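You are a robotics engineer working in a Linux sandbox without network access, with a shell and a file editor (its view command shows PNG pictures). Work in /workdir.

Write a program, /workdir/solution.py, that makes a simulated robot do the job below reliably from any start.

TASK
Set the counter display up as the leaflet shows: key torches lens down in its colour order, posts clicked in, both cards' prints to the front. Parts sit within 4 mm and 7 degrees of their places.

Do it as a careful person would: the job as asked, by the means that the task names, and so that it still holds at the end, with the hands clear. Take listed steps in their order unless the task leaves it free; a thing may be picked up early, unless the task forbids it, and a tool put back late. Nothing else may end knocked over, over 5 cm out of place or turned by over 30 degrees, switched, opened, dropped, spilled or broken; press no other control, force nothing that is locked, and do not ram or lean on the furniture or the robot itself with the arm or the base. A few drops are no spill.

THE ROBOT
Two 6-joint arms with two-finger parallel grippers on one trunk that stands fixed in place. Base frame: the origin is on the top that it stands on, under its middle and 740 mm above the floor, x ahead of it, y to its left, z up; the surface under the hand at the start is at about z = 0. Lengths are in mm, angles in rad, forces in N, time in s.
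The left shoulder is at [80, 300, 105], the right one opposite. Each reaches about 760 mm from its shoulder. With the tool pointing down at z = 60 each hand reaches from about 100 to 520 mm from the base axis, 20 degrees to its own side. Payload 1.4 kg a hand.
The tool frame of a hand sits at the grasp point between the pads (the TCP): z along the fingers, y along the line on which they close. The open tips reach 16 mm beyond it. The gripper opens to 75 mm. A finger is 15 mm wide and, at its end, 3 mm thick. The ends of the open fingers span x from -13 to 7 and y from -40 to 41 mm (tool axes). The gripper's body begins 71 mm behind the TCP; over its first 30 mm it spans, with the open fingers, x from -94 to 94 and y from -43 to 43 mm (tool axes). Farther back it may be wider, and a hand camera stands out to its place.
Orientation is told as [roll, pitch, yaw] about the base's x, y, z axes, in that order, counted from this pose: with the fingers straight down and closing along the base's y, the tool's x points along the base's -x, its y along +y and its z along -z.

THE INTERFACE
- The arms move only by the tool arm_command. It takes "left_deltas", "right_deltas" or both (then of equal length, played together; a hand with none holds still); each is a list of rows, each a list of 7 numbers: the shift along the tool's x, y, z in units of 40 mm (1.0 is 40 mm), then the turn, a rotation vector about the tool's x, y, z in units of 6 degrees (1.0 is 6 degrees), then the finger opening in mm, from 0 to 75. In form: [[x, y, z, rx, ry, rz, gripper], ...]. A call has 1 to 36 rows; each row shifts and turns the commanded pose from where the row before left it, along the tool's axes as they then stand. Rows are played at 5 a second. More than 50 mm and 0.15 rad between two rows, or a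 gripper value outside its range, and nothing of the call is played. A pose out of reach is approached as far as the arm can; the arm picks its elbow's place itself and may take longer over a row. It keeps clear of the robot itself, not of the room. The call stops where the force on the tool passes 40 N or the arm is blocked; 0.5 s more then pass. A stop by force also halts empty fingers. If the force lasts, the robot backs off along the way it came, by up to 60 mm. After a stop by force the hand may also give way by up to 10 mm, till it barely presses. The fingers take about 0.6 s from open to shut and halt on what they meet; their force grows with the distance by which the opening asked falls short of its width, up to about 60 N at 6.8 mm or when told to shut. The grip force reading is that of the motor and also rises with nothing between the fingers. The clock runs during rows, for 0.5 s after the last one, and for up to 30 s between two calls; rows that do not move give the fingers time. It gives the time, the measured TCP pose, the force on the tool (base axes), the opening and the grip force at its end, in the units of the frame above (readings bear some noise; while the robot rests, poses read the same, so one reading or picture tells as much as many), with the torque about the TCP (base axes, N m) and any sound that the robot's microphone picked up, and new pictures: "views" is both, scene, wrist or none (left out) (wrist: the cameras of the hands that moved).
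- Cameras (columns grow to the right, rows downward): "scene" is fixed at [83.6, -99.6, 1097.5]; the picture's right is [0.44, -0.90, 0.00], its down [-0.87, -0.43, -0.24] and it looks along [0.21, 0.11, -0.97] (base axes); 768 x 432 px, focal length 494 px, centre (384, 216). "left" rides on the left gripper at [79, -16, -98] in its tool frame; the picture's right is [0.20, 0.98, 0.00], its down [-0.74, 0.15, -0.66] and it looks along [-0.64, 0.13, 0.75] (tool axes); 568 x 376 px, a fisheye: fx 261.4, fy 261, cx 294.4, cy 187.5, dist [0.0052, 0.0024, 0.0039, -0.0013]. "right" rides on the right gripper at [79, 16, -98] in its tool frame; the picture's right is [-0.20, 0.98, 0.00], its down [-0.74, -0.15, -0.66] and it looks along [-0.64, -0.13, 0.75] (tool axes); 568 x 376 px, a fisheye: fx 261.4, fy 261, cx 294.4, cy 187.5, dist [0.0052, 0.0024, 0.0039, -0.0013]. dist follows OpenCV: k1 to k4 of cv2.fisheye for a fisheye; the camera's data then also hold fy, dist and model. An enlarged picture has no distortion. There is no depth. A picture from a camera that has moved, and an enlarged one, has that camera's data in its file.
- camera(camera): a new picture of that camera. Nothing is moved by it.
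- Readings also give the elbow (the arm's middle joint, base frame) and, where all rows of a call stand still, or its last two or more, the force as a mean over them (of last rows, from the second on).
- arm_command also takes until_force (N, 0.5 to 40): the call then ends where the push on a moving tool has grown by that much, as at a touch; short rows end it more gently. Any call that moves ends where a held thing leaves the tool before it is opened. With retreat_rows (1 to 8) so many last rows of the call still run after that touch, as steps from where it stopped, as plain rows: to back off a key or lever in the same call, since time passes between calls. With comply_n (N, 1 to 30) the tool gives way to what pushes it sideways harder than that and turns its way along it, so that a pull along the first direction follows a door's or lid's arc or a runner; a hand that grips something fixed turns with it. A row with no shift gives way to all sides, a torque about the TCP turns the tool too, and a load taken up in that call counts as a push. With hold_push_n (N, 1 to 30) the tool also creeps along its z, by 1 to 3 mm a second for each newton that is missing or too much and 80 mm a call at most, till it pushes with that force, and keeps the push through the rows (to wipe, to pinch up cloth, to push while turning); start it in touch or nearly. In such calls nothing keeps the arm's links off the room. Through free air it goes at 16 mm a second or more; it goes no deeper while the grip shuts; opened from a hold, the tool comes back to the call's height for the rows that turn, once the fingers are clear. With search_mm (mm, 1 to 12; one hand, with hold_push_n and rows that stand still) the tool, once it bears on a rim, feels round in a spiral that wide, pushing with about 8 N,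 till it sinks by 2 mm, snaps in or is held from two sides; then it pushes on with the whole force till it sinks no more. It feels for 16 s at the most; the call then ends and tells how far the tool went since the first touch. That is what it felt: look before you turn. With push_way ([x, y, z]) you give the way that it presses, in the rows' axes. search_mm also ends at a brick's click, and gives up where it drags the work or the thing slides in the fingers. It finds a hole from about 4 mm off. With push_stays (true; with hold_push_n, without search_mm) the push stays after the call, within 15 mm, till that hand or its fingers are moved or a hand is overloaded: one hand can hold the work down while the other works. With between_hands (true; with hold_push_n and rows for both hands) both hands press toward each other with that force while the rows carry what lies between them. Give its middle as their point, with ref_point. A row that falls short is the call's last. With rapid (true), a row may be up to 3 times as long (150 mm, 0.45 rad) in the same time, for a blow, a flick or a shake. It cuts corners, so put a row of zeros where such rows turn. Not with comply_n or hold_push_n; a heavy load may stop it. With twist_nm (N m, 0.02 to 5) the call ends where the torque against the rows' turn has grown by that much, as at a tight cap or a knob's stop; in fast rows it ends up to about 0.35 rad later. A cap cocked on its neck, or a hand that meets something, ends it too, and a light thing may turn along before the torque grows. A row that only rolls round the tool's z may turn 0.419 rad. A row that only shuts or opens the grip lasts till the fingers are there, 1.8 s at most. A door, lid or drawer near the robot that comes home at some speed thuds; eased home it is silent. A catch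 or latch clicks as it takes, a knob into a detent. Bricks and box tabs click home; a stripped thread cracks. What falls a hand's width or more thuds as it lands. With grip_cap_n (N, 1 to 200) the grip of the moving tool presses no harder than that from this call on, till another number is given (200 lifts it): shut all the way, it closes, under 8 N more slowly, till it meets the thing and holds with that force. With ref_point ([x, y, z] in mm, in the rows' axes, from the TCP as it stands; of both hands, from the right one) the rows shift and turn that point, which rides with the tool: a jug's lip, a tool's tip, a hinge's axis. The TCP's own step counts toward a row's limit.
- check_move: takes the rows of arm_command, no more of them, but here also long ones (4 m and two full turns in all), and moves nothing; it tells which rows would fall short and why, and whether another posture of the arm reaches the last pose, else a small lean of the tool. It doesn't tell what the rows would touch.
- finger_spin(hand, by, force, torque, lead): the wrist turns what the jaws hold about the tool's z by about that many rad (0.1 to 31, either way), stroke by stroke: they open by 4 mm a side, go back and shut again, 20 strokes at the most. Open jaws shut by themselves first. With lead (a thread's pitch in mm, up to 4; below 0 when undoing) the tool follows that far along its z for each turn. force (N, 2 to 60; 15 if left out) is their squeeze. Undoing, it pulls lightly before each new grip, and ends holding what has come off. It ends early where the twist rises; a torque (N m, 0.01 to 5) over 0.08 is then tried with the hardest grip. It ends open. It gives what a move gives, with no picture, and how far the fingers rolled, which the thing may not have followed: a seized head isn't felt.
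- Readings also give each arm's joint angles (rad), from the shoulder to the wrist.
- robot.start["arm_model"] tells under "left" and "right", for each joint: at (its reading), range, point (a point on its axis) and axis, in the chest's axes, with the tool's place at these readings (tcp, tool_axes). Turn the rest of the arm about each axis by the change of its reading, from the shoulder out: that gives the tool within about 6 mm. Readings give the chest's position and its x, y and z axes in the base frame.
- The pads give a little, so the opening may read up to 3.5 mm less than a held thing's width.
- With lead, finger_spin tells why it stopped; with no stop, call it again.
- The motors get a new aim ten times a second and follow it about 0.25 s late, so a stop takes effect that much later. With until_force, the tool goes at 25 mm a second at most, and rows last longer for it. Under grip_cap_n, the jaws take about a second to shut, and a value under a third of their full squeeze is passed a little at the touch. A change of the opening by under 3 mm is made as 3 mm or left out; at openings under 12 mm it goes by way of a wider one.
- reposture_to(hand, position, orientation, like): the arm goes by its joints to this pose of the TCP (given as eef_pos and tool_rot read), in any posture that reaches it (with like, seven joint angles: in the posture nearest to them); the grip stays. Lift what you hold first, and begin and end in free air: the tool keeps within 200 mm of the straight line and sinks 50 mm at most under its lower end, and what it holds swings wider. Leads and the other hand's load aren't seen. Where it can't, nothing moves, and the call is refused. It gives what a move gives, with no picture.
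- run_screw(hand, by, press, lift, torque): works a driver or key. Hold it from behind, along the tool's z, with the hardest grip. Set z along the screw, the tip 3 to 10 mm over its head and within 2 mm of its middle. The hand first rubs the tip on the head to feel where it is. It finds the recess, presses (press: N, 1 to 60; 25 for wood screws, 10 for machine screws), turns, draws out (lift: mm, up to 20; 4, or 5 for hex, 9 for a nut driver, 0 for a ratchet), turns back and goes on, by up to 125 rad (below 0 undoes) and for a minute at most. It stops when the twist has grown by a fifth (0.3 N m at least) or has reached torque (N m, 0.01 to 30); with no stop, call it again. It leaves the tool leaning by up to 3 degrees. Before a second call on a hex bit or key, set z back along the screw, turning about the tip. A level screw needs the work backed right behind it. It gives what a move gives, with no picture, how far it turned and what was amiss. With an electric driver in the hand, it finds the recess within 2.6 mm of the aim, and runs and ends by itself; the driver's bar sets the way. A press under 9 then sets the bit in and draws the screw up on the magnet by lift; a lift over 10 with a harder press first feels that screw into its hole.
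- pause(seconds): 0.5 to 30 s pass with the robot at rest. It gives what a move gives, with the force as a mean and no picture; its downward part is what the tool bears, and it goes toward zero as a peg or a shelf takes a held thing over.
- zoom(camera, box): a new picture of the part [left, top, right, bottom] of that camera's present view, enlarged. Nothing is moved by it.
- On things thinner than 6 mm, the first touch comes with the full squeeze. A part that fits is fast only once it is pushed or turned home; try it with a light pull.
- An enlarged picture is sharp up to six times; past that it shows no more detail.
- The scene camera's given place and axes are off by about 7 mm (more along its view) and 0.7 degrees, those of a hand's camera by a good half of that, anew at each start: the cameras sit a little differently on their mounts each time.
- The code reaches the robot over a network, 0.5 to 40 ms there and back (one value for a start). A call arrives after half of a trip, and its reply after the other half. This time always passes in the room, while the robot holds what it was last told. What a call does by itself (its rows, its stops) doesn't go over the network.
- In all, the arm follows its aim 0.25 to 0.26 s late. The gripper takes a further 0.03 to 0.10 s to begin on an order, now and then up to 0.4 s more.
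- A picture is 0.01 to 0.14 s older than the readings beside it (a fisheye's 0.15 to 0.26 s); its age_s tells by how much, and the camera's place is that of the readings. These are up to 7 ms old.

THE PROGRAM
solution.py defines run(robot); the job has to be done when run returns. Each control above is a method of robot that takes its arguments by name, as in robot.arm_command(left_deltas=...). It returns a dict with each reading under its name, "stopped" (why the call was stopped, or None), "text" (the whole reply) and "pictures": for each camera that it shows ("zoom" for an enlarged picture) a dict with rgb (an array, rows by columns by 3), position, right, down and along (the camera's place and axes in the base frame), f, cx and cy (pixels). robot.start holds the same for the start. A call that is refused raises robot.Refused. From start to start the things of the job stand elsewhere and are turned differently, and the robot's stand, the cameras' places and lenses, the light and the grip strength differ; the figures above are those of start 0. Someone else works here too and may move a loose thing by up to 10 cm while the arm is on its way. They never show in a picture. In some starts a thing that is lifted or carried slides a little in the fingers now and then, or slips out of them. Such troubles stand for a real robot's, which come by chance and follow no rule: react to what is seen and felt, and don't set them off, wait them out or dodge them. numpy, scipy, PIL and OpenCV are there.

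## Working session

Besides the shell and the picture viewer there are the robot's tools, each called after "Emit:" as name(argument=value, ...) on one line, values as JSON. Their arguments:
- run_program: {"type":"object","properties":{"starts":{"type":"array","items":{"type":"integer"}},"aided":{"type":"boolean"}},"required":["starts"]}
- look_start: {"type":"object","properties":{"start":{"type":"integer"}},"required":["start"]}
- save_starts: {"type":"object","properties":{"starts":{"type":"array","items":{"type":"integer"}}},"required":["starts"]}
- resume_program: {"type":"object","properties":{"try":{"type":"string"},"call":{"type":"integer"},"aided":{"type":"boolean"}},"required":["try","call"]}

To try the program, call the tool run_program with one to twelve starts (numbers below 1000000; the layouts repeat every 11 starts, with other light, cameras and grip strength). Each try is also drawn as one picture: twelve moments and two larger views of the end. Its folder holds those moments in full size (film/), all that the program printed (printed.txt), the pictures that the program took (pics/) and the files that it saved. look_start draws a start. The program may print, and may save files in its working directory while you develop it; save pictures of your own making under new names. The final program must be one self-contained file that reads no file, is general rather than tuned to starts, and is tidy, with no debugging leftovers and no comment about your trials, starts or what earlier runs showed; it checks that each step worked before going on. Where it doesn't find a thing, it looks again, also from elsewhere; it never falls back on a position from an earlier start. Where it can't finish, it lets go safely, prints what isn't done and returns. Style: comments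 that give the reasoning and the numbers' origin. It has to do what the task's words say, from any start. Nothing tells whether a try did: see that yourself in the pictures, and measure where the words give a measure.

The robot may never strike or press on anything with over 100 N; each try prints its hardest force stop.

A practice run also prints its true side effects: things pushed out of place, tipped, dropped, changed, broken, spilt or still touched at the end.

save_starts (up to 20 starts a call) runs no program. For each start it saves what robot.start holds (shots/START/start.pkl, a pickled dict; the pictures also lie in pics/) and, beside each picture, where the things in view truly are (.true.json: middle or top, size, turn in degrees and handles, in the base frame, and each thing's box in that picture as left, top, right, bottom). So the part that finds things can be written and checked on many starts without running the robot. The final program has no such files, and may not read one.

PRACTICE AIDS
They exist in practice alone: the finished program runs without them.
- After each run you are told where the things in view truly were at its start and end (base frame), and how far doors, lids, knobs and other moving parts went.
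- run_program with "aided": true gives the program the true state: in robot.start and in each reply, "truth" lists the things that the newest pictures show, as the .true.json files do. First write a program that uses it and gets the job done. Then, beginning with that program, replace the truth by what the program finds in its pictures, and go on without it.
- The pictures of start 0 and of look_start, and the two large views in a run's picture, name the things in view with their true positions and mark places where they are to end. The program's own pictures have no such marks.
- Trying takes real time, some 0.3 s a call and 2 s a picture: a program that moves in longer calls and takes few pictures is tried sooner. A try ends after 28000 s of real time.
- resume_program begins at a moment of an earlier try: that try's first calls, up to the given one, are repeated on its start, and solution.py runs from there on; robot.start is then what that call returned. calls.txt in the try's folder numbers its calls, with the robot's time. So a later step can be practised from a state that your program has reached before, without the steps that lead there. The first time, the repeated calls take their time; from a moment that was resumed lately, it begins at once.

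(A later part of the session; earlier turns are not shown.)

```bash
cd /workdir; ls; ls src dev; wc -l src/*.py dev/*.py
```

```text
dev
old
pics
runs
shots
solution.py
src
start0
tmp
dev:
__pycache__
build.py
err0.pkl
ex.py
fake.py
h1.py
hooks.py
id1.py
id2.py
id3.py
id4.py
id5.py
id6.py
id7.py
id8.py
k0.py
kin.py
lib.py
libh.py
m0.png
m1.png
mk.py
montage.py
par.py
r2.py
rect.py
tile.py
torch-17.pkl
torch.pkl
torch17.pkl
v-17.png
v.png
v1.png
v17.png
x_survey.py

src:
a_geom.py
b_belief.py
c_arm.py
d_parts.py
e_fit.py
g_hand.py
h_cell.py
   181 src/a_geom.py
    88 src/b_belief.py
   172 src/c_arm.py
   213 src/d_parts.py
   268 src/e_fit.py
   165 src/g_hand.py
   148 src/h_cell.py
     5 dev/build.py
    83 dev/ex.py
    23 dev/fake.py
    27 dev/h1.py
    52 dev/hooks.py
    19 dev/id1.py
    36 dev/id2.py
    19 dev/id3.py
    29 dev/id4.py
    21 dev/id5.py
    25 dev/id6.py
    18 dev/id7.py
    32 dev/id8.py
    20 dev/k0.py
    31 dev/kin.py
  1247 dev/lib.py
  1301 dev/libh.py
     7 dev/mk.py
    15 dev/montage.py
   149 dev/par.py
    16 dev/r2.py
    19 dev/rect.py
    14 dev/tile.py
     9 dev/x_survey.py
  4452 total
```

```bash
cd /workdir; cat src/a_geom.py src/b_belief.py src/c_arm.py
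```

```text
import itertools

import cv2
import numpy as np
from scipy import ndimage
from scipy.linalg import block_diag
from scipy.sparse.csgraph import dijkstra
from scipy.spatial import ConvexHull
from scipy.spatial.transform import Rotation

# ----------------------------------------------------------------------------
# Poses (4 x 4 matrices; mm and rad) and solids
# ----------------------------------------------------------------------------
DEG = np.pi / 180
X, Y, Z = np.eye(3)
inv = np.linalg.inv
norm = np.linalg.norm


class Trouble(Exception):
    """A step did not work out; the message tells what was seen or felt."""


class NoWay(Trouble):
    """No free and reachable motion was found; nothing has moved."""


class Dropped(Trouble):
    """A held thing has left the hand."""


def shift(x=0.0, y=0.0, z=0.0):
    T = np.eye(4)
    T[:3, 3] = x, y, z
    return T


def turn(x=0.0, y=0.0, z=0.0):
    """Rotation by the vector (x, y, z)."""
    T = np.eye(4)
    T[:3, :3] = cv2.Rodrigues(np.array([x, y, z], float))[0]
    return T


def spin(axis, angle):
    """Rotations about axis 0, 1 or 2, for an array of angles."""
    T = np.zeros(np.shape(angle) + (4, 4))
    i, j = (axis + 1) % 3, (axis + 2) % 3
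    T[..., axis, axis] = T[..., 3, 3] = 1
    T[..., i, i] = T[..., j, j] = np.cos(angle)
    T[..., j, i] = np.sin(angle)
    T[..., i, j] = -T[..., j, i]
    return T


def moved(T, by):
    """The poses T, shifted in the room's axes."""
    T = T + np.zeros(np.shape(by)[:-1] + (1, 1))
    T[..., :3, 3] += by
    return T


def on_table(x, y, yaw):
    return shift(x, y) @ turn(z=yaw)


def from_vector(d):
    T = turn(*d[3:])
    T[:3, 3] = d[:3]
    return T


def to_vector(T):
    return np.r_[T[:3, 3], Rotation.from_matrix(T[:3, :3]).as_rotvec()]


def from_axes(y, z, at):
    """The poses with these y and z axes and origins."""
    y, z, at = np.broadcast_arrays(y, z, at)
    T = np.zeros(y.shape[:-1] + (4, 4))
    T[..., :3, :] = np.stack([np.cross(y, z), y, z, at], -1)
    T[..., 3, 3] = 1
    return T


def between(A, B, t):
    """The pose a part t of the way from A to B, on a straight line."""
    return A @ from_vector(t * to_vector(inv(A) @ B))


def apart(A, B):
    """Distance and angle between two poses."""
    d = to_vector(inv(A) @ B)
    return norm(d[:3]), norm(d[3:])


def apply(T, points):
    points = np.asarray(points, float)
    return points @ np.swapaxes(T[..., :3, :3], -1, -2) + (T[..., :3, 3] if points.ndim == 1 else T[..., None, :3, 3])


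def unit(v):
    return v / np.maximum(norm(v, axis=-1, keepdims=True), 1e-12)


def twist_map(T):
    """Takes a small step in a frame's own axes to a twist in the room's."""
    R, (x, y, z) = T[:3, :3], T[:3, 3]
    M = np.zeros((6, 6))
    M[:3, :3] = M[3:, 3:] = R
    M[:3, 3:] = np.array([[0, -z, y], [z, 0, -x], [-y, x, 0]]) @ R
    return M


def box(xs, ys, zs):
    return np.array(list(itertools.product(xs, ys, zs)), float)


class Piece:
    """A convex solid of one colour: its planes, and its edges with their two faces."""

    def __init__(self, corners, colour):
        self.corners, self.colour = np.array(corners, float), colour
        hull = ConvexHull(self.corners)
        eq = hull.equations
        self.planes = eq[np.unique(eq.round(4) + 0.0, axis=0, return_index=True)[1]]
        a, k = np.nonzero((hull.neighbors > np.arange(len(eq))[:, None])
                          & ((eq[:, None, :3] * eq[hull.neighbors, :3]).sum(2) < 0.99999))
        self.edges = np.c_[hull.simplices[a, (k + 1) % 3], hull.simplices[a, (k + 2) % 3]]
        self.faces = np.stack([eq[a], eq[hull.neighbors[a, k]]], 1)


class Shape:
    """What a camera sees of a thing: a union of convex pieces. A smooth one shows only its outline."""

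    def __init__(self, pieces, smooth=False):
        self.pieces, self.smooth = pieces, smooth
        self.corners = np.vstack([p.corners for p in pieces])
        self.first = np.cumsum([0] + [len(p.corners) for p in pieces])[:-1]
        self.edges = np.vstack([p.edges + k for p, k in zip(pieces, self.first)])
        self.faces = np.vstack([p.faces for p in pieces])
        self.box = box(*zip(self.corners.min(0), self.corners.max(0)))
        self.centre = self.box.mean(0)


def block(xs, ys, zs, radius=0.0):
    """What a hand may bump into: a box with rounded upright edges, as (pose, half sizes and radius)."""
    spans = np.array([xs, ys, zs], float)
    return shift(*spans.mean(1)), np.r_[np.abs(spans[:, 1] - spans[:, 0]) / 2, radius]


def placed(T, blocks):
    return [(T @ pose, size) for pose, size in blocks]


class Obstacles:
    """Distances from balls to a set of blocks and to the table."""

    def __init__(self, blocks, floor=0.0):
        self.to_block = inv(np.array([b[0] for b in blocks])).astype(np.float32)
        self.size = np.array([b[1] for b in blocks], np.float32)
        self.floor = floor

    def distances(self, points, which=slice(None)):
        T, size = self.to_block[which], self.size[which].T[:, :, None]
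        local = np.abs(T[:, :3, :3] @ points.T.astype(np.float32) + T[:, :3, 3:])
        x, y = local[:, 0] - size[0] + size[3], local[:, 1] - size[1] + size[3]
        side = np.hypot(np.maximum(x, 0), np.maximum(y, 0)) + np.minimum(np.maximum(x, y), 0) - size[3]
        end = local[:, 2] - size[2]
        return np.hypot(np.maximum(side, 0), np.maximum(end, 0)) + np.minimum(np.maximum(side, end), 0)

    def clearance(self, centres, radii, far=40.0):
        """For each set of balls (sets x balls x 3): the least gap, up to far."""
        gap = np.minimum((centres[..., 2] - radii).min(1) - self.floor, far)
        middle = centres.mean(1)
        extent = (norm(centres - middle[:, None], axis=2) + radii).max(1)
        near = self.distances(middle) - extent < far
        for k in np.flatnonzero(near.any(1)):
            d = self.distances(centres[near[k]].reshape(-1, 3), slice(k, k + 1)).reshape(-1, centres.shape[1])
            gap[near[k]] = np.minimum(gap[near[k]], (d - radii).min(1))
        return gap
# ----------------------------------------------------------------------------
# What is believed: one Kalman filter over all poses and calibrations
# ----------------------------------------------------------------------------
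class Belief:
    """The errors of all poses, with their joint covariance.

    The hands lie some degrees from where they are read, and the parts' lead-ins are under 2 mm wide. In one
    filter every look at a part also calibrates the arm that looks, and a held part and its seat that show in
    the same picture are known to each other much better than either is known in the room."""

    def __init__(self):
        self.x, self.P = np.zeros(0), np.zeros((0, 0))

    def add(self, sigma):
        first = len(self.x)
        self.x = np.r_[self.x, np.zeros(len(sigma))]
        self.P = block_diag(self.P, np.diag(np.square(sigma)))
        return slice(first, len(self.x))

    def fade(self, part, keep, covariance):
        """Keeps a share of what is known of some errors; the rest is drawn anew with that covariance."""
        self.x[part] *= keep
        self.P[part] *= keep
        self.P[:, part] *= keep
        self.P[part, part] += (1 - keep ** 2) * covariance


def spread(xy, z, lean, yaw):
    """Standard deviations of a pose, from mm and degrees."""
    return np.array([xy, xy, z, lean * DEG, lean * DEG, yaw * DEG])


class Frame:
    """An uncertain pose that may ride on a parent's."""

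    def __init__(self, belief, home, sigma, parent=None):
        self.belief, self.home, self.parent = belief, home, parent
        self.part = belief.add(sigma)

    @property
    def local(self):
        return self.home @ from_vector(self.belief.x[self.part])

    @property
    def pose(self):
        return self.local if self.parent is None else self.parent.pose @ self.local

    def twists(self):
        """How the pose moves with each of the belief's errors (6 x errors, in the room's axes)."""
        A = np.zeros((6, len(self.belief.x))) if self.parent is None else self.parent.twists()
        A[:, self.part] = twist_map(self.pose)
        return A

    def rides_on(self, other):
        return self is other or (self.parent is not None and self.parent.rides_on(other))


class Thing(Frame):
    """A loose part of some kind. Its slack is how far it may have gone unseen from where it is believed."""

    def __init__(self, belief, kind):
        super().__init__(belief, np.eye(4), np.ones(6))
        self.kind, self.shape, self.name = kind, kind.shape, kind.name
        self.found, self.slack = False, np.eye(6)

    @property
    def centre(self):
        return apply(self.pose, self.shape.centre)

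    def covariance(self, sigma, axes=np.eye(4)):
        """Deviations about the thing's middle, along the given axes, as a covariance of its errors."""
        about = moved(axes, self.centre - axes[:3, 3])
        B = twist_map(inv(self.pose) @ about) * sigma
        return B @ B.T

    def put(self, pose, sigma, slack, parent=None):
        """Forgets where the thing was. The deviations count in the parent's axes."""
        axes = np.eye(4) if parent is None else parent.pose
        self.parent, self.home, self.found = parent, inv(axes) @ pose, True
        self.belief.fade(self.part, 0.0, np.zeros((6, 6)))
        self.belief.P[self.part, self.part] = self.covariance(sigma, axes)
        self.slack = self.covariance(slack, axes)

    def loosen(self, share=1.0):
        self.belief.P[self.part, self.part] += share ** 2 * self.slack

    def blocks(self):
        return placed(self.pose, self.kind.blocks)
# ----------------------------------------------------------------------------
# The arm and the hand as a model
# ----------------------------------------------------------------------------
# From robot.start["arm_model"]: each joint's offset from the one before, its axis and its zero.
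JOINTS = [((0, 0, 0), 2, 0), ((20, 0, 105), 1, 0), ((0, 0, 264), 1, -np.pi / 2),
          ((245, 0, 60), 1, -np.pi / 2), ((0, 0, -74), 0, 0), ((0, 0, 0), 2, 0)]
POINTING_DOWN = np.diag([-1.0, 1, -1, 1])
FLANGE = shift(-44, 0, -166.3) @ POINTING_DOWN
# The joints' ranges, narrowed where the arm would swing behind the robot, fold up or stretch out straight.
LOWEST = np.array([-1.9, -1.2, 0.65, -1.535, -1.535, -2.059])
HIGHEST = np.array([1.9, 2.059, 2.95, 1.535, 1.535, 2.059])

# A finger, measured in the hand cameras' pictures. At each z of the tool: its back and front x, and its inner
# and outer face, counted from half the opening.
FINGER = np.array([[15.7, -4.8, 6.6, 0.0, 2.5], [-11.5, -27.5, 7.0, 0.4, 7.0], [-35.0, -47.6, 7.2, 1.8, 16.2],
                   [-52.2, -72.6, 7.0, 3.6, 24.6], [-60.7, -82.0, 7.0, 3.7, 24.7]])
TIP = FINGER[0, 0]
PALM = ((-94, 5), (-45, 45), (-100, -62))
# Balls (x, y, z, radius) round the links, in the frames of joints 2 to 4; sizes from the scene pictures.
LINK_BALLS = {1: [(0, 0, z, 45) for z in (60, 110, 160, 210)] + [(0, 0, 264, 55)],
              2: [(45, 0, 45, 50)] + [(x, 0, 60, 40) for x in (100, 150, 200)],
              3: [(0, 0, 0, 48), (40, 0, -35, 38), (45, 0, -74, 38), (0, 0, -74, 38)]}


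def joint_frames(q):
    """The frames of the six joints and of the tool over the arm's foot, for an array of postures."""
    frames, T = [], np.eye(4)
    for i, (offset, axis, zero) in enumerate(JOINTS):
        T = T @ shift(*offset) @ spin(axis, q[..., i] + zero)
        frames.append(T)
    return frames + [T @ FLANGE]


def joint_angles(T):
    """The postures, elbow up, that put the tool at the poses T over the arm's foot; NaN out of reach."""
    wrist = T @ inv(FLANGE)
    x, y, z = np.moveaxis(wrist[..., :3, 3], -1, 0)
    q1 = np.arctan2(y, x)
    M = spin(2, -q1) @ wrist
    pitch = np.arctan2(M[..., 0, 2], M[..., 2, 2])
    r, h = np.hypot(x, y) + 74 * np.sin(pitch) - 20, z + 74 * np.cos(pitch) - 105
    upper, fore, d = 264, np.hypot(245, 60), np.hypot(r, h)
    with np.errstate(invalid="ignore"):
        q2 = np.arctan2(r, h) - np.arccos((upper ** 2 + d ** 2 - fore ** 2) / (2 * upper * d))
        q3 = np.pi - np.arccos((upper ** 2 + fore ** 2 - d ** 2) / (2 * upper * fore)) + np.arctan2(60, 245)
    return np.stack([q1, q2, q3, pitch - q2 - q3 + np.pi, np.arcsin(np.clip(-M[..., 1, 2], -1, 1)),
                     np.arctan2(M[..., 1, 0], M[..., 1, 1])], -1)


def leeway(q):
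    """How far each posture is from the nearest end of a joint's range; negative out of reach."""
    return np.nan_to_num(np.minimum(q - LOWEST, HIGHEST - q).min(-1), nan=-1.0)


def finger_points(levels, pitch):
    """Points on both faces of the finger that lies toward +y, with the jaws shut."""
    points = []
    for z in levels:
        back, front, inner, outer = (np.interp(-z, -FINGER[:, 0], FINGER[:, k]) for k in range(1, 5))
        points.append(box(np.linspace(back, front, 2 + int((front - back) / pitch)), (inner, outer), [z]))
    return np.vstack(points)


class Arm(Frame):
    """The true pose of a hand's tool, as it follows from the joints' readings and the belief."""

    FINE = finger_points((TIP, 12, 8, 3, -3, -11.5, -20, -28, -35, -44, -52.2, -60.7), 8)
    COARSE = finger_points((TIP, 2, -11.5, -35, -52.2), 30)
    # Found by watching one part from many postures: the gears' play, and how the joints yield per metre of
    # level lever to the hand's weight. Whatever else the model lacks also goes into the play.
    PLAY = np.array([0.1, 0.05, 0.06, 0.15, 0.2, 0.4]) * DEG
    SAG = np.array([0, 0.011, 0.014, 0.075, 0.11, 0])

    def __init__(self, belief, side, foot):
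        super().__init__(belief, foot, spread(8, 3, 0.8, 0.3))
        self.side = side
        self.zeros = belief.add(np.array([1, 1, 1, 3, 3, 3]) * DEG)
        self.sag = belief.add(0.6 * self.SAG + 1e-4)
        self.play = belief.add(self.PLAY)
        self.q, self.levers, self.opening = np.zeros(6), np.zeros(6), 75.0
        self.camera = self.held = None
        self.known = (None, None)

    def read(self, reading):
        """Takes the tool's pose as the motors tell it."""
        q = joint_angles(inv(self.home) @ reading)
        travel = np.abs(q - self.q).max()
        self.belief.fade(self.play, np.exp(-travel / 0.4 - min(travel / 0.05, 1) * 0.15), np.diag(self.PLAY ** 2))
        self.q, self.levers = q, self.levers_at(q)

    @staticmethod
    def levers_at(q):
        frames = joint_frames(q)
        weight = apply(frames[6], (-44, 0, -100))
        return np.stack([np.cross(T[..., :3, joint[1]], T[..., :3, 3] - weight)[..., 2]
                         for T, joint in zip(frames, JOINTS)], -1) / 1000

    def errors(self, levers):
        x = self.belief.x
        return x[self.zeros] + x[self.play] + (self.SAG + x[self.sag]) * levers

    def frames_at(self, q):
        foot = self.local
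        return [foot @ T for T in joint_frames(q + self.errors(self.levers_at(q)))]

    def frames(self):
        q = self.q + self.errors(self.levers)
        key = q.tobytes() + self.belief.x[self.part].tobytes()
        if key != self.known[0]:
            self.known = (key, self.local @ np.array(joint_frames(q)))
        return self.known[1]

    @property
    def pose(self):
        return self.frames()[6]

    def twists(self):
        A = np.zeros((6, len(self.belief.x)))
        A[:, self.part] = twist_map(self.local)
        joints = np.array([twist_map(T)[:, 3 + joint[1]] for T, joint in zip(self.frames(), JOINTS)]).T
        A[:, self.zeros] = A[:, self.play] = joints
        A[:, self.sag] = joints * self.levers
        return A

    def posture(self, poses):
        """The readings at which the tool truly has these poses."""
        q = joint_angles(inv(self.local) @ poses)
        return q - self.errors(self.levers_at(q))

    def reading(self, q):
        return self.home @ joint_frames(q)[6]

    def hand_balls(self, opening, finger):
        """Balls round the fingers, palm, wrist, camera and its stalk, in the tool's frame."""
        finger = finger + [0, opening / 2, 0]
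        eye = apply(self.camera.local, (0, 0, -10))
        balls = [(*p, 0) for p in np.vstack([finger, finger * [1, -1, 1], box((-94, -60, -28, 5), (-45, 0, 45), [-62])])]
        balls += [(*p, 20) for p in box((-76, -44, -13), (-27, 0, 27), [-83])] + [(-44, 0, -125, 36), (*eye, 21)]
        balls += [(*(eye * t + np.array([-15, 0, -120]) * (1 - t)), 13) for t in (0.25, 0.5, 0.75)]
        return np.array(balls, float)

    def clearance(self, q, obstacles, opening, load=None, fine=False):
        """The least gap to the obstacles for each posture; load holds points of a held thing."""
        frames = self.frames_at(q)
        hand = self.hand_balls(opening, self.FINE if fine else self.COARSE)
        if load is not None:
            hand = np.vstack([hand, np.c_[load, np.zeros(len(load))]])
        links = np.concatenate([apply(frames[k], np.array(balls)[:, :3]) for k, balls in LINK_BALLS.items()], 1)
        radii = np.array([ball[3] for balls in LINK_BALLS.values() for ball in balls])
        return np.minimum(obstacles.clearance(apply(frames[6], hand[:, :3]), hand[:, 3]),
                          obstacles.clearance(links, radii))

    def hand_blocks(self, opening):
        """The hand as an obstacle, in the tool's frame. A finger's wedge is a stack of thin blocks."""
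        blocks = [block(*PALM), block((-78, -10), (-34, 34), (-166, -100), 34)]
        levels = (TIP, 9, 2, -5, -12, -20, -28, -36, -48, -62)
        for end, root in zip(levels, levels[1:]):
            points = finger_points((end, root), 100) + [0, opening / 2, 0]
            xs, ys, zs = np.array([points.min(0), points.max(0)]).T
            blocks += [block(xs, side * ys, zs) for side in (1, -1)]
        eye = self.camera.local
        return blocks + placed(eye, [block((-14, 14), (-14, 14), (-26, 3))]) + [
            block((-15, eye[0, 3]), sorted((eye[1, 3] * 1.5, -eye[1, 3] / 2)), (-128, -102))]

    def blocks(self, q=None, opening=None):
        """The whole arm as an obstacle."""
        frames = self.frames() if q is None else self.frames_at(q)
        blocks = placed(frames[6], self.hand_blocks(self.opening if opening is None else opening))
        for k, balls in LINK_BALLS.items():
            blocks += placed(frames[k], [block((x - r, x + r), (y - r, y + r), (z - 0.8 * r, z + 0.8 * r), r)
                                         for x, y, z, r in balls])
        return blocks
```

```bash
cd /workdir; cat src/d_parts.py
```

```text
# ----------------------------------------------------------------------------
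# The parts. All sizes were measured by fitting these shapes to close pictures. Each has its origin in the
# middle of its underside, x to the right and y to the back as it stands in the display.
# ----------------------------------------------------------------------------
COLOURS = {"table": (135, 155, 168), "navy": (70, 76, 100), "black": (62, 62, 60), "white": (215, 212, 200),
           "grey": (135, 135, 133), "red": (200, 55, 50), "yellow": (220, 178, 45), "green": (70, 170, 80),
           "purple": (150, 85, 190), "blue": (45, 75, 150)}
TORCH_COLOURS = ("red", "yellow", "green", "purple")
HALF_TURN = turn(z=np.pi)
BASE_TOP, RACK_TOP, POST_LENGTH, GROOVE_FOOT, CUP_DEPTH = 9.8, 6.0, 155.0, 92.0, 15.0
CUPS = (-72, -24, 24, 72)


def plate(hx, hy, radius, top, y=0.0):
    arc = radius * np.array([(np.cos(a) - 1, np.sin(a) - 1) for a in np.linspace(0, np.pi / 2, 5)]) + [hx, hy]
    return [(sx * u, y + sy * v, z) for u, v in arc for sx, sy, z in box((1, -1), (1, -1), (0, top))]


def wall(thickness, foot, top, lead):
    """The section of a wall round a seat, from the inside out, with its chamfered lead-in."""
    return [(0, foot), (thickness, foot), (thickness, top), (lead, top), (0, top - 1.15 * lead)]


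def collar(x, y, hx, hy, section):
    """Four walls round a seat with the inner half sizes hx and hy."""
    outer = section[1][0]
    return ([[(x + e * (hx + outer), y + s * (hy + u), z) for u, z in section for e in (1, -1)] for s in (1, -1)]
            + [[(x + s * (hx + u), y + e * hy, z) for u, z in section for e in (1, -1)] for s in (1, -1)])


def cup(x, foot, sides=20):
    # The polygon is a little wider than the circle, so that it has the same mean radius.
    angles, wider = np.linspace(0, 2 * np.pi, sides + 1), 1 + (np.pi / sides) ** 2 / 3
    return [[(x + wider * (13.63 + u) * np.cos(a), wider * (13.63 + u) * np.sin(a), z)
             for u, z in wall(3.37, foot, foot + CUP_DEPTH, 1.6) for a in pair] for pair in zip(angles, angles[1:])]


def oval(hx, front, back, z, power=2.0, sides=20):
    """A level section; a power over 2 makes it squarer than an ellipse."""
    angles = np.arange(sides) * 2 * np.pi / sides
    c, s = np.cos(angles), np.sin(angles)
    r = (np.abs(c) ** power + np.abs(s) ** power) ** (-1 / power)
    return np.c_[hx * r * c, (back + front) / 2 + (back - front) / 2 * r * s, np.full(sides, z)]


def painted(solids, colour):
    return [Piece(corners, colour) for corners in solids]


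def outline_of(blocks, colour):
    """A rough shape from blocks."""
    return Shape([Piece(apply(T, np.array(plate(hx, hy, r, 2 * hz)) - [0, 0, hz]), colour) for T, (hx, hy, hz, r) in blocks])


def pinches(at, closing, approach, width, depth, leans, cost=0.0, room=8.0):
    """Grasps (tool pose, width, opening, cost) that take a spot depth mm behind the fingertips.

    A positive lean tilts the hand toward its camera. The finger is a wedge whose middle runs 20 degrees off
    the tool's z, so a lean near that centres it on the spot and gives the camera its best view."""
    pad = shift(0.34 * depth - 1, 0, 0.94 * depth - TIP)
    return [(from_axes(sign * np.array(closing), approach, np.array(at, float)) @ turn(y=-lean * DEG) @ pad,
             width, min(width + 2 * room, 75), cost + ((lean - 15) / (35 if lean > 15 else 25)) ** 2)
            for sign in (1, -1) for lean in leans]


def level(angle):
    return np.array([np.cos(angle * DEG), np.sin(angle * DEG), 0])


def lying(shape, *turns):
    """The poses in which a shape rests on the table after these turns."""
    return [moved(T, -Z * apply(T, shape.corners)[:, 2].min()) for T in turns]


class Kind:
    """One sort of part: how it looks, what room it takes, how it rests and how it may be taken."""

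    def __init__(self, name, shape, blocks, rests=(np.eye(4),), grasps=(), squeeze=25, twins=(np.eye(4),)):
        self.name, self.shape, self.blocks, self.rests = name, shape, blocks, rests
        self.squeeze, self.twins, self.colour = squeeze, twins, shape.pieces[0].colour
        self.sketch = shape if len(shape.pieces) < 12 else outline_of(blocks, self.colour)
        if grasps:
            self.grasps, self.widths, self.openings, self.costs = map(np.array, zip(*grasps))
        # Points along the blocks' edges, for the room that it needs while it is carried.
        points = []
        for T, size in blocks:
            for k in range(3):
                spans = [(-h, h) for h in size[:3]]
                spans[k] = np.linspace(-size[k], size[k], 2 + int(size[k] / 15))
                points.append(apply(T, box(*spans)))
        self.points = np.unique(np.vstack(points).round(3), axis=0)


LEANS = (-45, -30, -15, 0, 12, 24, 36, 48, 60)
ALL_LEANS = range(-60, 121, 15)
ON_SIDES = (turn(x=np.pi / 2), turn(x=-np.pi / 2))
BOTH_WAYS = (np.eye(4), HALF_TURN)


def base_kind():
    solids = [plate(116, 72, 6, BASE_TOP)] + collar(0, -63.2, 40.6, 2, wall(3.7, BASE_TOP, 19.6, 1.5))
    blocks = [block((-116, 116), (-72, 72), (0, BASE_TOP), 6), block((-44.3, 44.3), (-68.9, -57.5), (0, 19.6))]
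    for y in (20.9, -29.1):
        solids += collar(0, y, 96.65, 20.63, wall(3.2, BASE_TOP, 14.7, 1.2))
    for x in (-100, 100):
        solids += collar(x, 59.05, 9.2, 7.2, wall(3.6, BASE_TOP, 30, 1.5))
        blocks += [block((x - 12.8, x + 12.8), (48.2, 69.9), (0, 30)), block((0.966 * x, x), (-53, 44.7), (0, 14.7))]
    blocks += [block((-100, 100), ys, (0, 14.7)) for ys in ((-53, -49.7), (-8.5, 0.3), (41.5, 44.7))]
    # It is too wide for the hand; the two ribs between its pockets run over its centre of mass.
    grasps = pinches((0, -4.1, 13.4), Y, -Z, 8.8, 1.5, (0, 8, 16), room=9)
    return Kind("base", Shape(painted(solids, "navy")), blocks, grasps=grasps, squeeze=60)


def step_kind(name, height):
    deck = height - CUP_DEPTH
    shape = Shape(painted([box((-96, 96), (-20, 20), (0, deck))] + [p for x in CUPS for p in cup(x, deck)], "white"))
    blocks = [block((-96, 96), (-20, 20), (0, deck))] + [block((x - 17, x + 17), (-17, 17), (deck, height), 17) for x in CUPS]
    grasps = pinches((0, 0, max(deck - 10, 5)), Y, -Z, 40, 8 if deck > 15 else 1.5, LEANS, room=6)
    for x, angle in itertools.product(CUPS[1:3], range(0, 180, 30)):
        grasps += pinches((x, 0, height - 5), level(angle), -Z, 34, 6, LEANS, 0.5 + deck / 30, room=4.5)
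    for side in (Y, -Y):  # for a step that lies on its side
        grasps += pinches((0, 0, deck / 2) + 8 * side, Z, -side, deck, 8, LEANS, 2, room=6)
    grasps += pinches((0, 0, deck / 2), Y, Z, 40, 8, LEANS, 2, room=6)
    return Kind(name, shape, blocks, lying(shape, np.eye(4), *ON_SIDES, turn(x=np.pi)), grasps, 35, BOTH_WAYS)


def torch_kind(colour):
    """Its z runs from the lens to the tail, and its white crank lies toward -y."""
    head = [oval(r, -r, r, z) for r, z in ((12.7, 0), (12.45, 7), (12.05, 14), (10.4, 22))]
    body = [oval(*s, 2.3) for s in ((9.9, -10, 10.4, 22), (10, -13.5, 14.6, 26), (10.5, -14.5, 17, 31), (11, -15, 18.2, 38),
                                    (11, -15, 18.1, 45), (10.3, -14.6, 16.9, 51), (8.3, -12.2, 14.6, 56),
                                    (6.2, -7.9, 11.3, 59.5), (2.8, -1.8, 6.7, 62.4))]
    rim = oval(5.6, 22, 59, 0, 3)[:, :2]
    crank = [(x, -12.4, z) for x, z in rim] + [
        (0.82 * x, -17.7 + 2.6 * max(0, (z - 40.5) / 18.5) ** 2 - 0.024 * (z - 40.5), 40.5 + 0.95 * (z - 40.5)) for x, z in rim]
    lens = np.vstack([oval(8.9, -8.9, 8.9, z) for z in (-0.05, 1)])
    shape = Shape(painted([np.vstack(head), np.vstack(body)], colour) + [Piece(crank, "white"), Piece(lens, "white")], True)
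    blocks = [block((-12.6, 12.6), (-12.6, 12.6), (0, 23), 12.6), block((-11, 11), (-15, 18), (25, 56), 10),
              block((-7, 7), (-10, 13), (56, 62.5), 6), block((-5.5, 5.5), (-18, -12), (22, 59), 3)]
    # It lies on its head's rim and its body, rolled 15 degrees toward the crank.
    rests = [shift(z=12.6) @ turn(y=93 * DEG) @ turn(z=roll * DEG) for roll in (165, 15)] + [np.eye(4)]
    # The flats of the body are for setting it in; the head is for picking it up. Neither touches the crank or
    # the switch beside the neck.
    grasps = [(T, w, o, cost + 3 * (T[1, 0] > 0)) for T, w, o, cost in pinches((0, 0, 42), X, -Z, 22, 10, (0, 15, 25, 35, 50))]
    for angle in (-30, -15, 0, 15, 30, 150, 165, 180, 195, 210):
        grasps += pinches((0, 0, 8), level(angle + 90), -level(angle), 24.8, 7.5, LEANS)
    return Kind(colour + " torch", shape, blocks, rests, grasps, 20)


def post_kind():
    top = POST_LENGTH
    lips = [[(x * hx, s * y, z) for x in (1, -1) for hx, y, z in (
        (9, 2.1, GROOVE_FOOT), (9, 7, GROOVE_FOOT), (9, 7, top - 3), (9, 2.1, top - 3), (8, 6, top), (8, 3.65, top))] for s in (1, -1)]
    web = [(x * hx, s * 2.1, z) for x in (1, -1) for s in (1, -1) for hx, z in ((3.1, GROOVE_FOOT), (3.1, top - 3.2), (1.55, top))]
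    shape = Shape(painted([box((-9, 9), (-7, 7), (0, GROOVE_FOOT)), web] + lips, "white"))
    grasps = []
    for closing, across, width in ((X, Y, 18), (Y, X, 14)):
        grasps += pinches((0, 0, top - 16), closing, -Z, width, 10, LEANS + (75,))
        for side in (across, -across):
            grasps += pinches((0, 0, 85), closing, side, width, 3.5, LEANS, 2)
    return Kind("post", shape, [block((-9, 9), (-7, 7), (0, top))],
                lying(shape, np.eye(4), ON_SIDES[0], turn(y=np.pi / 2)), grasps, 40, BOTH_WAYS)


def card_kind(name, hx, height, prints):
    """A card with the patches of its print, (colour, corners), on the side toward -y."""
    face = [(s * x, z) for s in (1, -1) for x, z in ((hx - 2, 0), (hx, 2), (hx, height))]
    pieces = [Piece([(x, y, z) for x, z in face for y in (-1.5, 1.5)], "white")]
    pieces += [Piece([(x, y, z) for x, z in corners for y in (-1.52 - 0.01 * k, -1.4)], colour)
               for k, (colour, corners) in enumerate(prints)]
    shape = Shape(pieces)
    grasps = pinches((0, 0, height - 5), Y, -Z, 3, 5, range(-60, 61, 10), room=7)
    for side in (Y, -Y):  # for a card that lies flat
        grasps += pinches((0, 0, height / 2) + 0.3 * side, Z, -side, height, 0.5, (0,), 4, room=6)
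    return Kind(name, shape, [block((-hx, hx), (-1.5, 1.5), (0, height))], lying(shape, np.eye(4), *ON_SIDES), grasps, 20)


def cap_kind():
    shape = Shape([Piece([(a * x, b * y, z) for a in (1, -1) for b in (1, -1)
                          for x, y, z in ((12, 10, 0), (12, 10, 12), (8.5, 6.5, 16))], "navy")])
    grasps = []
    for closing, width in ((X, 24), (Y, 20)):
        grasps += pinches((0, 0, 8), closing, -Z, width, 4, range(-45, 226, 15))
    rests = lying(shape, np.eye(4), ON_SIDES[0], turn(y=np.pi / 2), turn(x=np.pi))
    return Kind("cap", shape, [block((-12, 12), (-10, 10), (0, 16))], rests, grasps, 20, BOTH_WAYS)


def rack_kind():
    """The holder in which the posts and cards stand at first; its origin is under the price card."""
    solids, blocks = [plate(124, 44, 3, RACK_TOP, 26)], [block((-124, 124), (-18, 70), (0, RACK_TOP))]
    grasps = []
    for x, y, hx, hy, top in ((-100, 0, 9.8, 7.8, 26), (100, 0, 9.8, 7.8, 26), (0, 0, 40.8, 2.1, 16), (0, 52, 97.2, 2.1, 20)):
        solids += collar(x, y, hx, hy, wall(3.2, RACK_TOP, top, 1.2))
        blocks.append(block((x - hx - 3.2, x + hx + 3.2), (y - hy - 3.2, y + hy + 3.2), (0, top)))
        if x:
            grasps += pinches((x, 0, 18), X, -Z, 26, 6, LEANS) + pinches((x, 0, 18), Y, -Z, 22, 6, LEANS)
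    return Kind("rack", Shape(painted(solids, "grey")), blocks, grasps=grasps, squeeze=60)


def patch(xs, zs):
    return list(itertools.product(xs, zs))


BASE, RACK, POST, CAP = base_kind(), rack_kind(), post_kind(), cap_kind()
LOW_STEP, TALL_STEP = step_kind("low step", 23), step_kind("tall step", 47)
TORCHES = {colour: torch_kind(colour) for colour in TORCH_COLOURS}
HEADER = card_kind("header card", 96.5, 60, [("blue", patch((-88, 88), (3, 57)))])
PRICE = card_kind("price card", 40, 34, [("red", patch((-37, 37), (3, 31)))])
FINGER_SHAPES = [Shape(painted([finger_points(pair, 100) * [1, side, 1] for pair in zip(FINGER[:, 0], FINGER[1:, 0])], "black"))
                 for side in (1, -1)]
WRIST_SHAPE = outline_of([block(*PALM), block((-77, -11), (-33, 33), (-166, -100), 33)], "black")
LINK_SHAPES = {k: Shape([Piece(np.vstack([box(*[(v - 0.8 * r, v + 0.8 * r) for v in ball]) for *ball, r in balls]), "black")])
               for k, balls in LINK_BALLS.items()}
```

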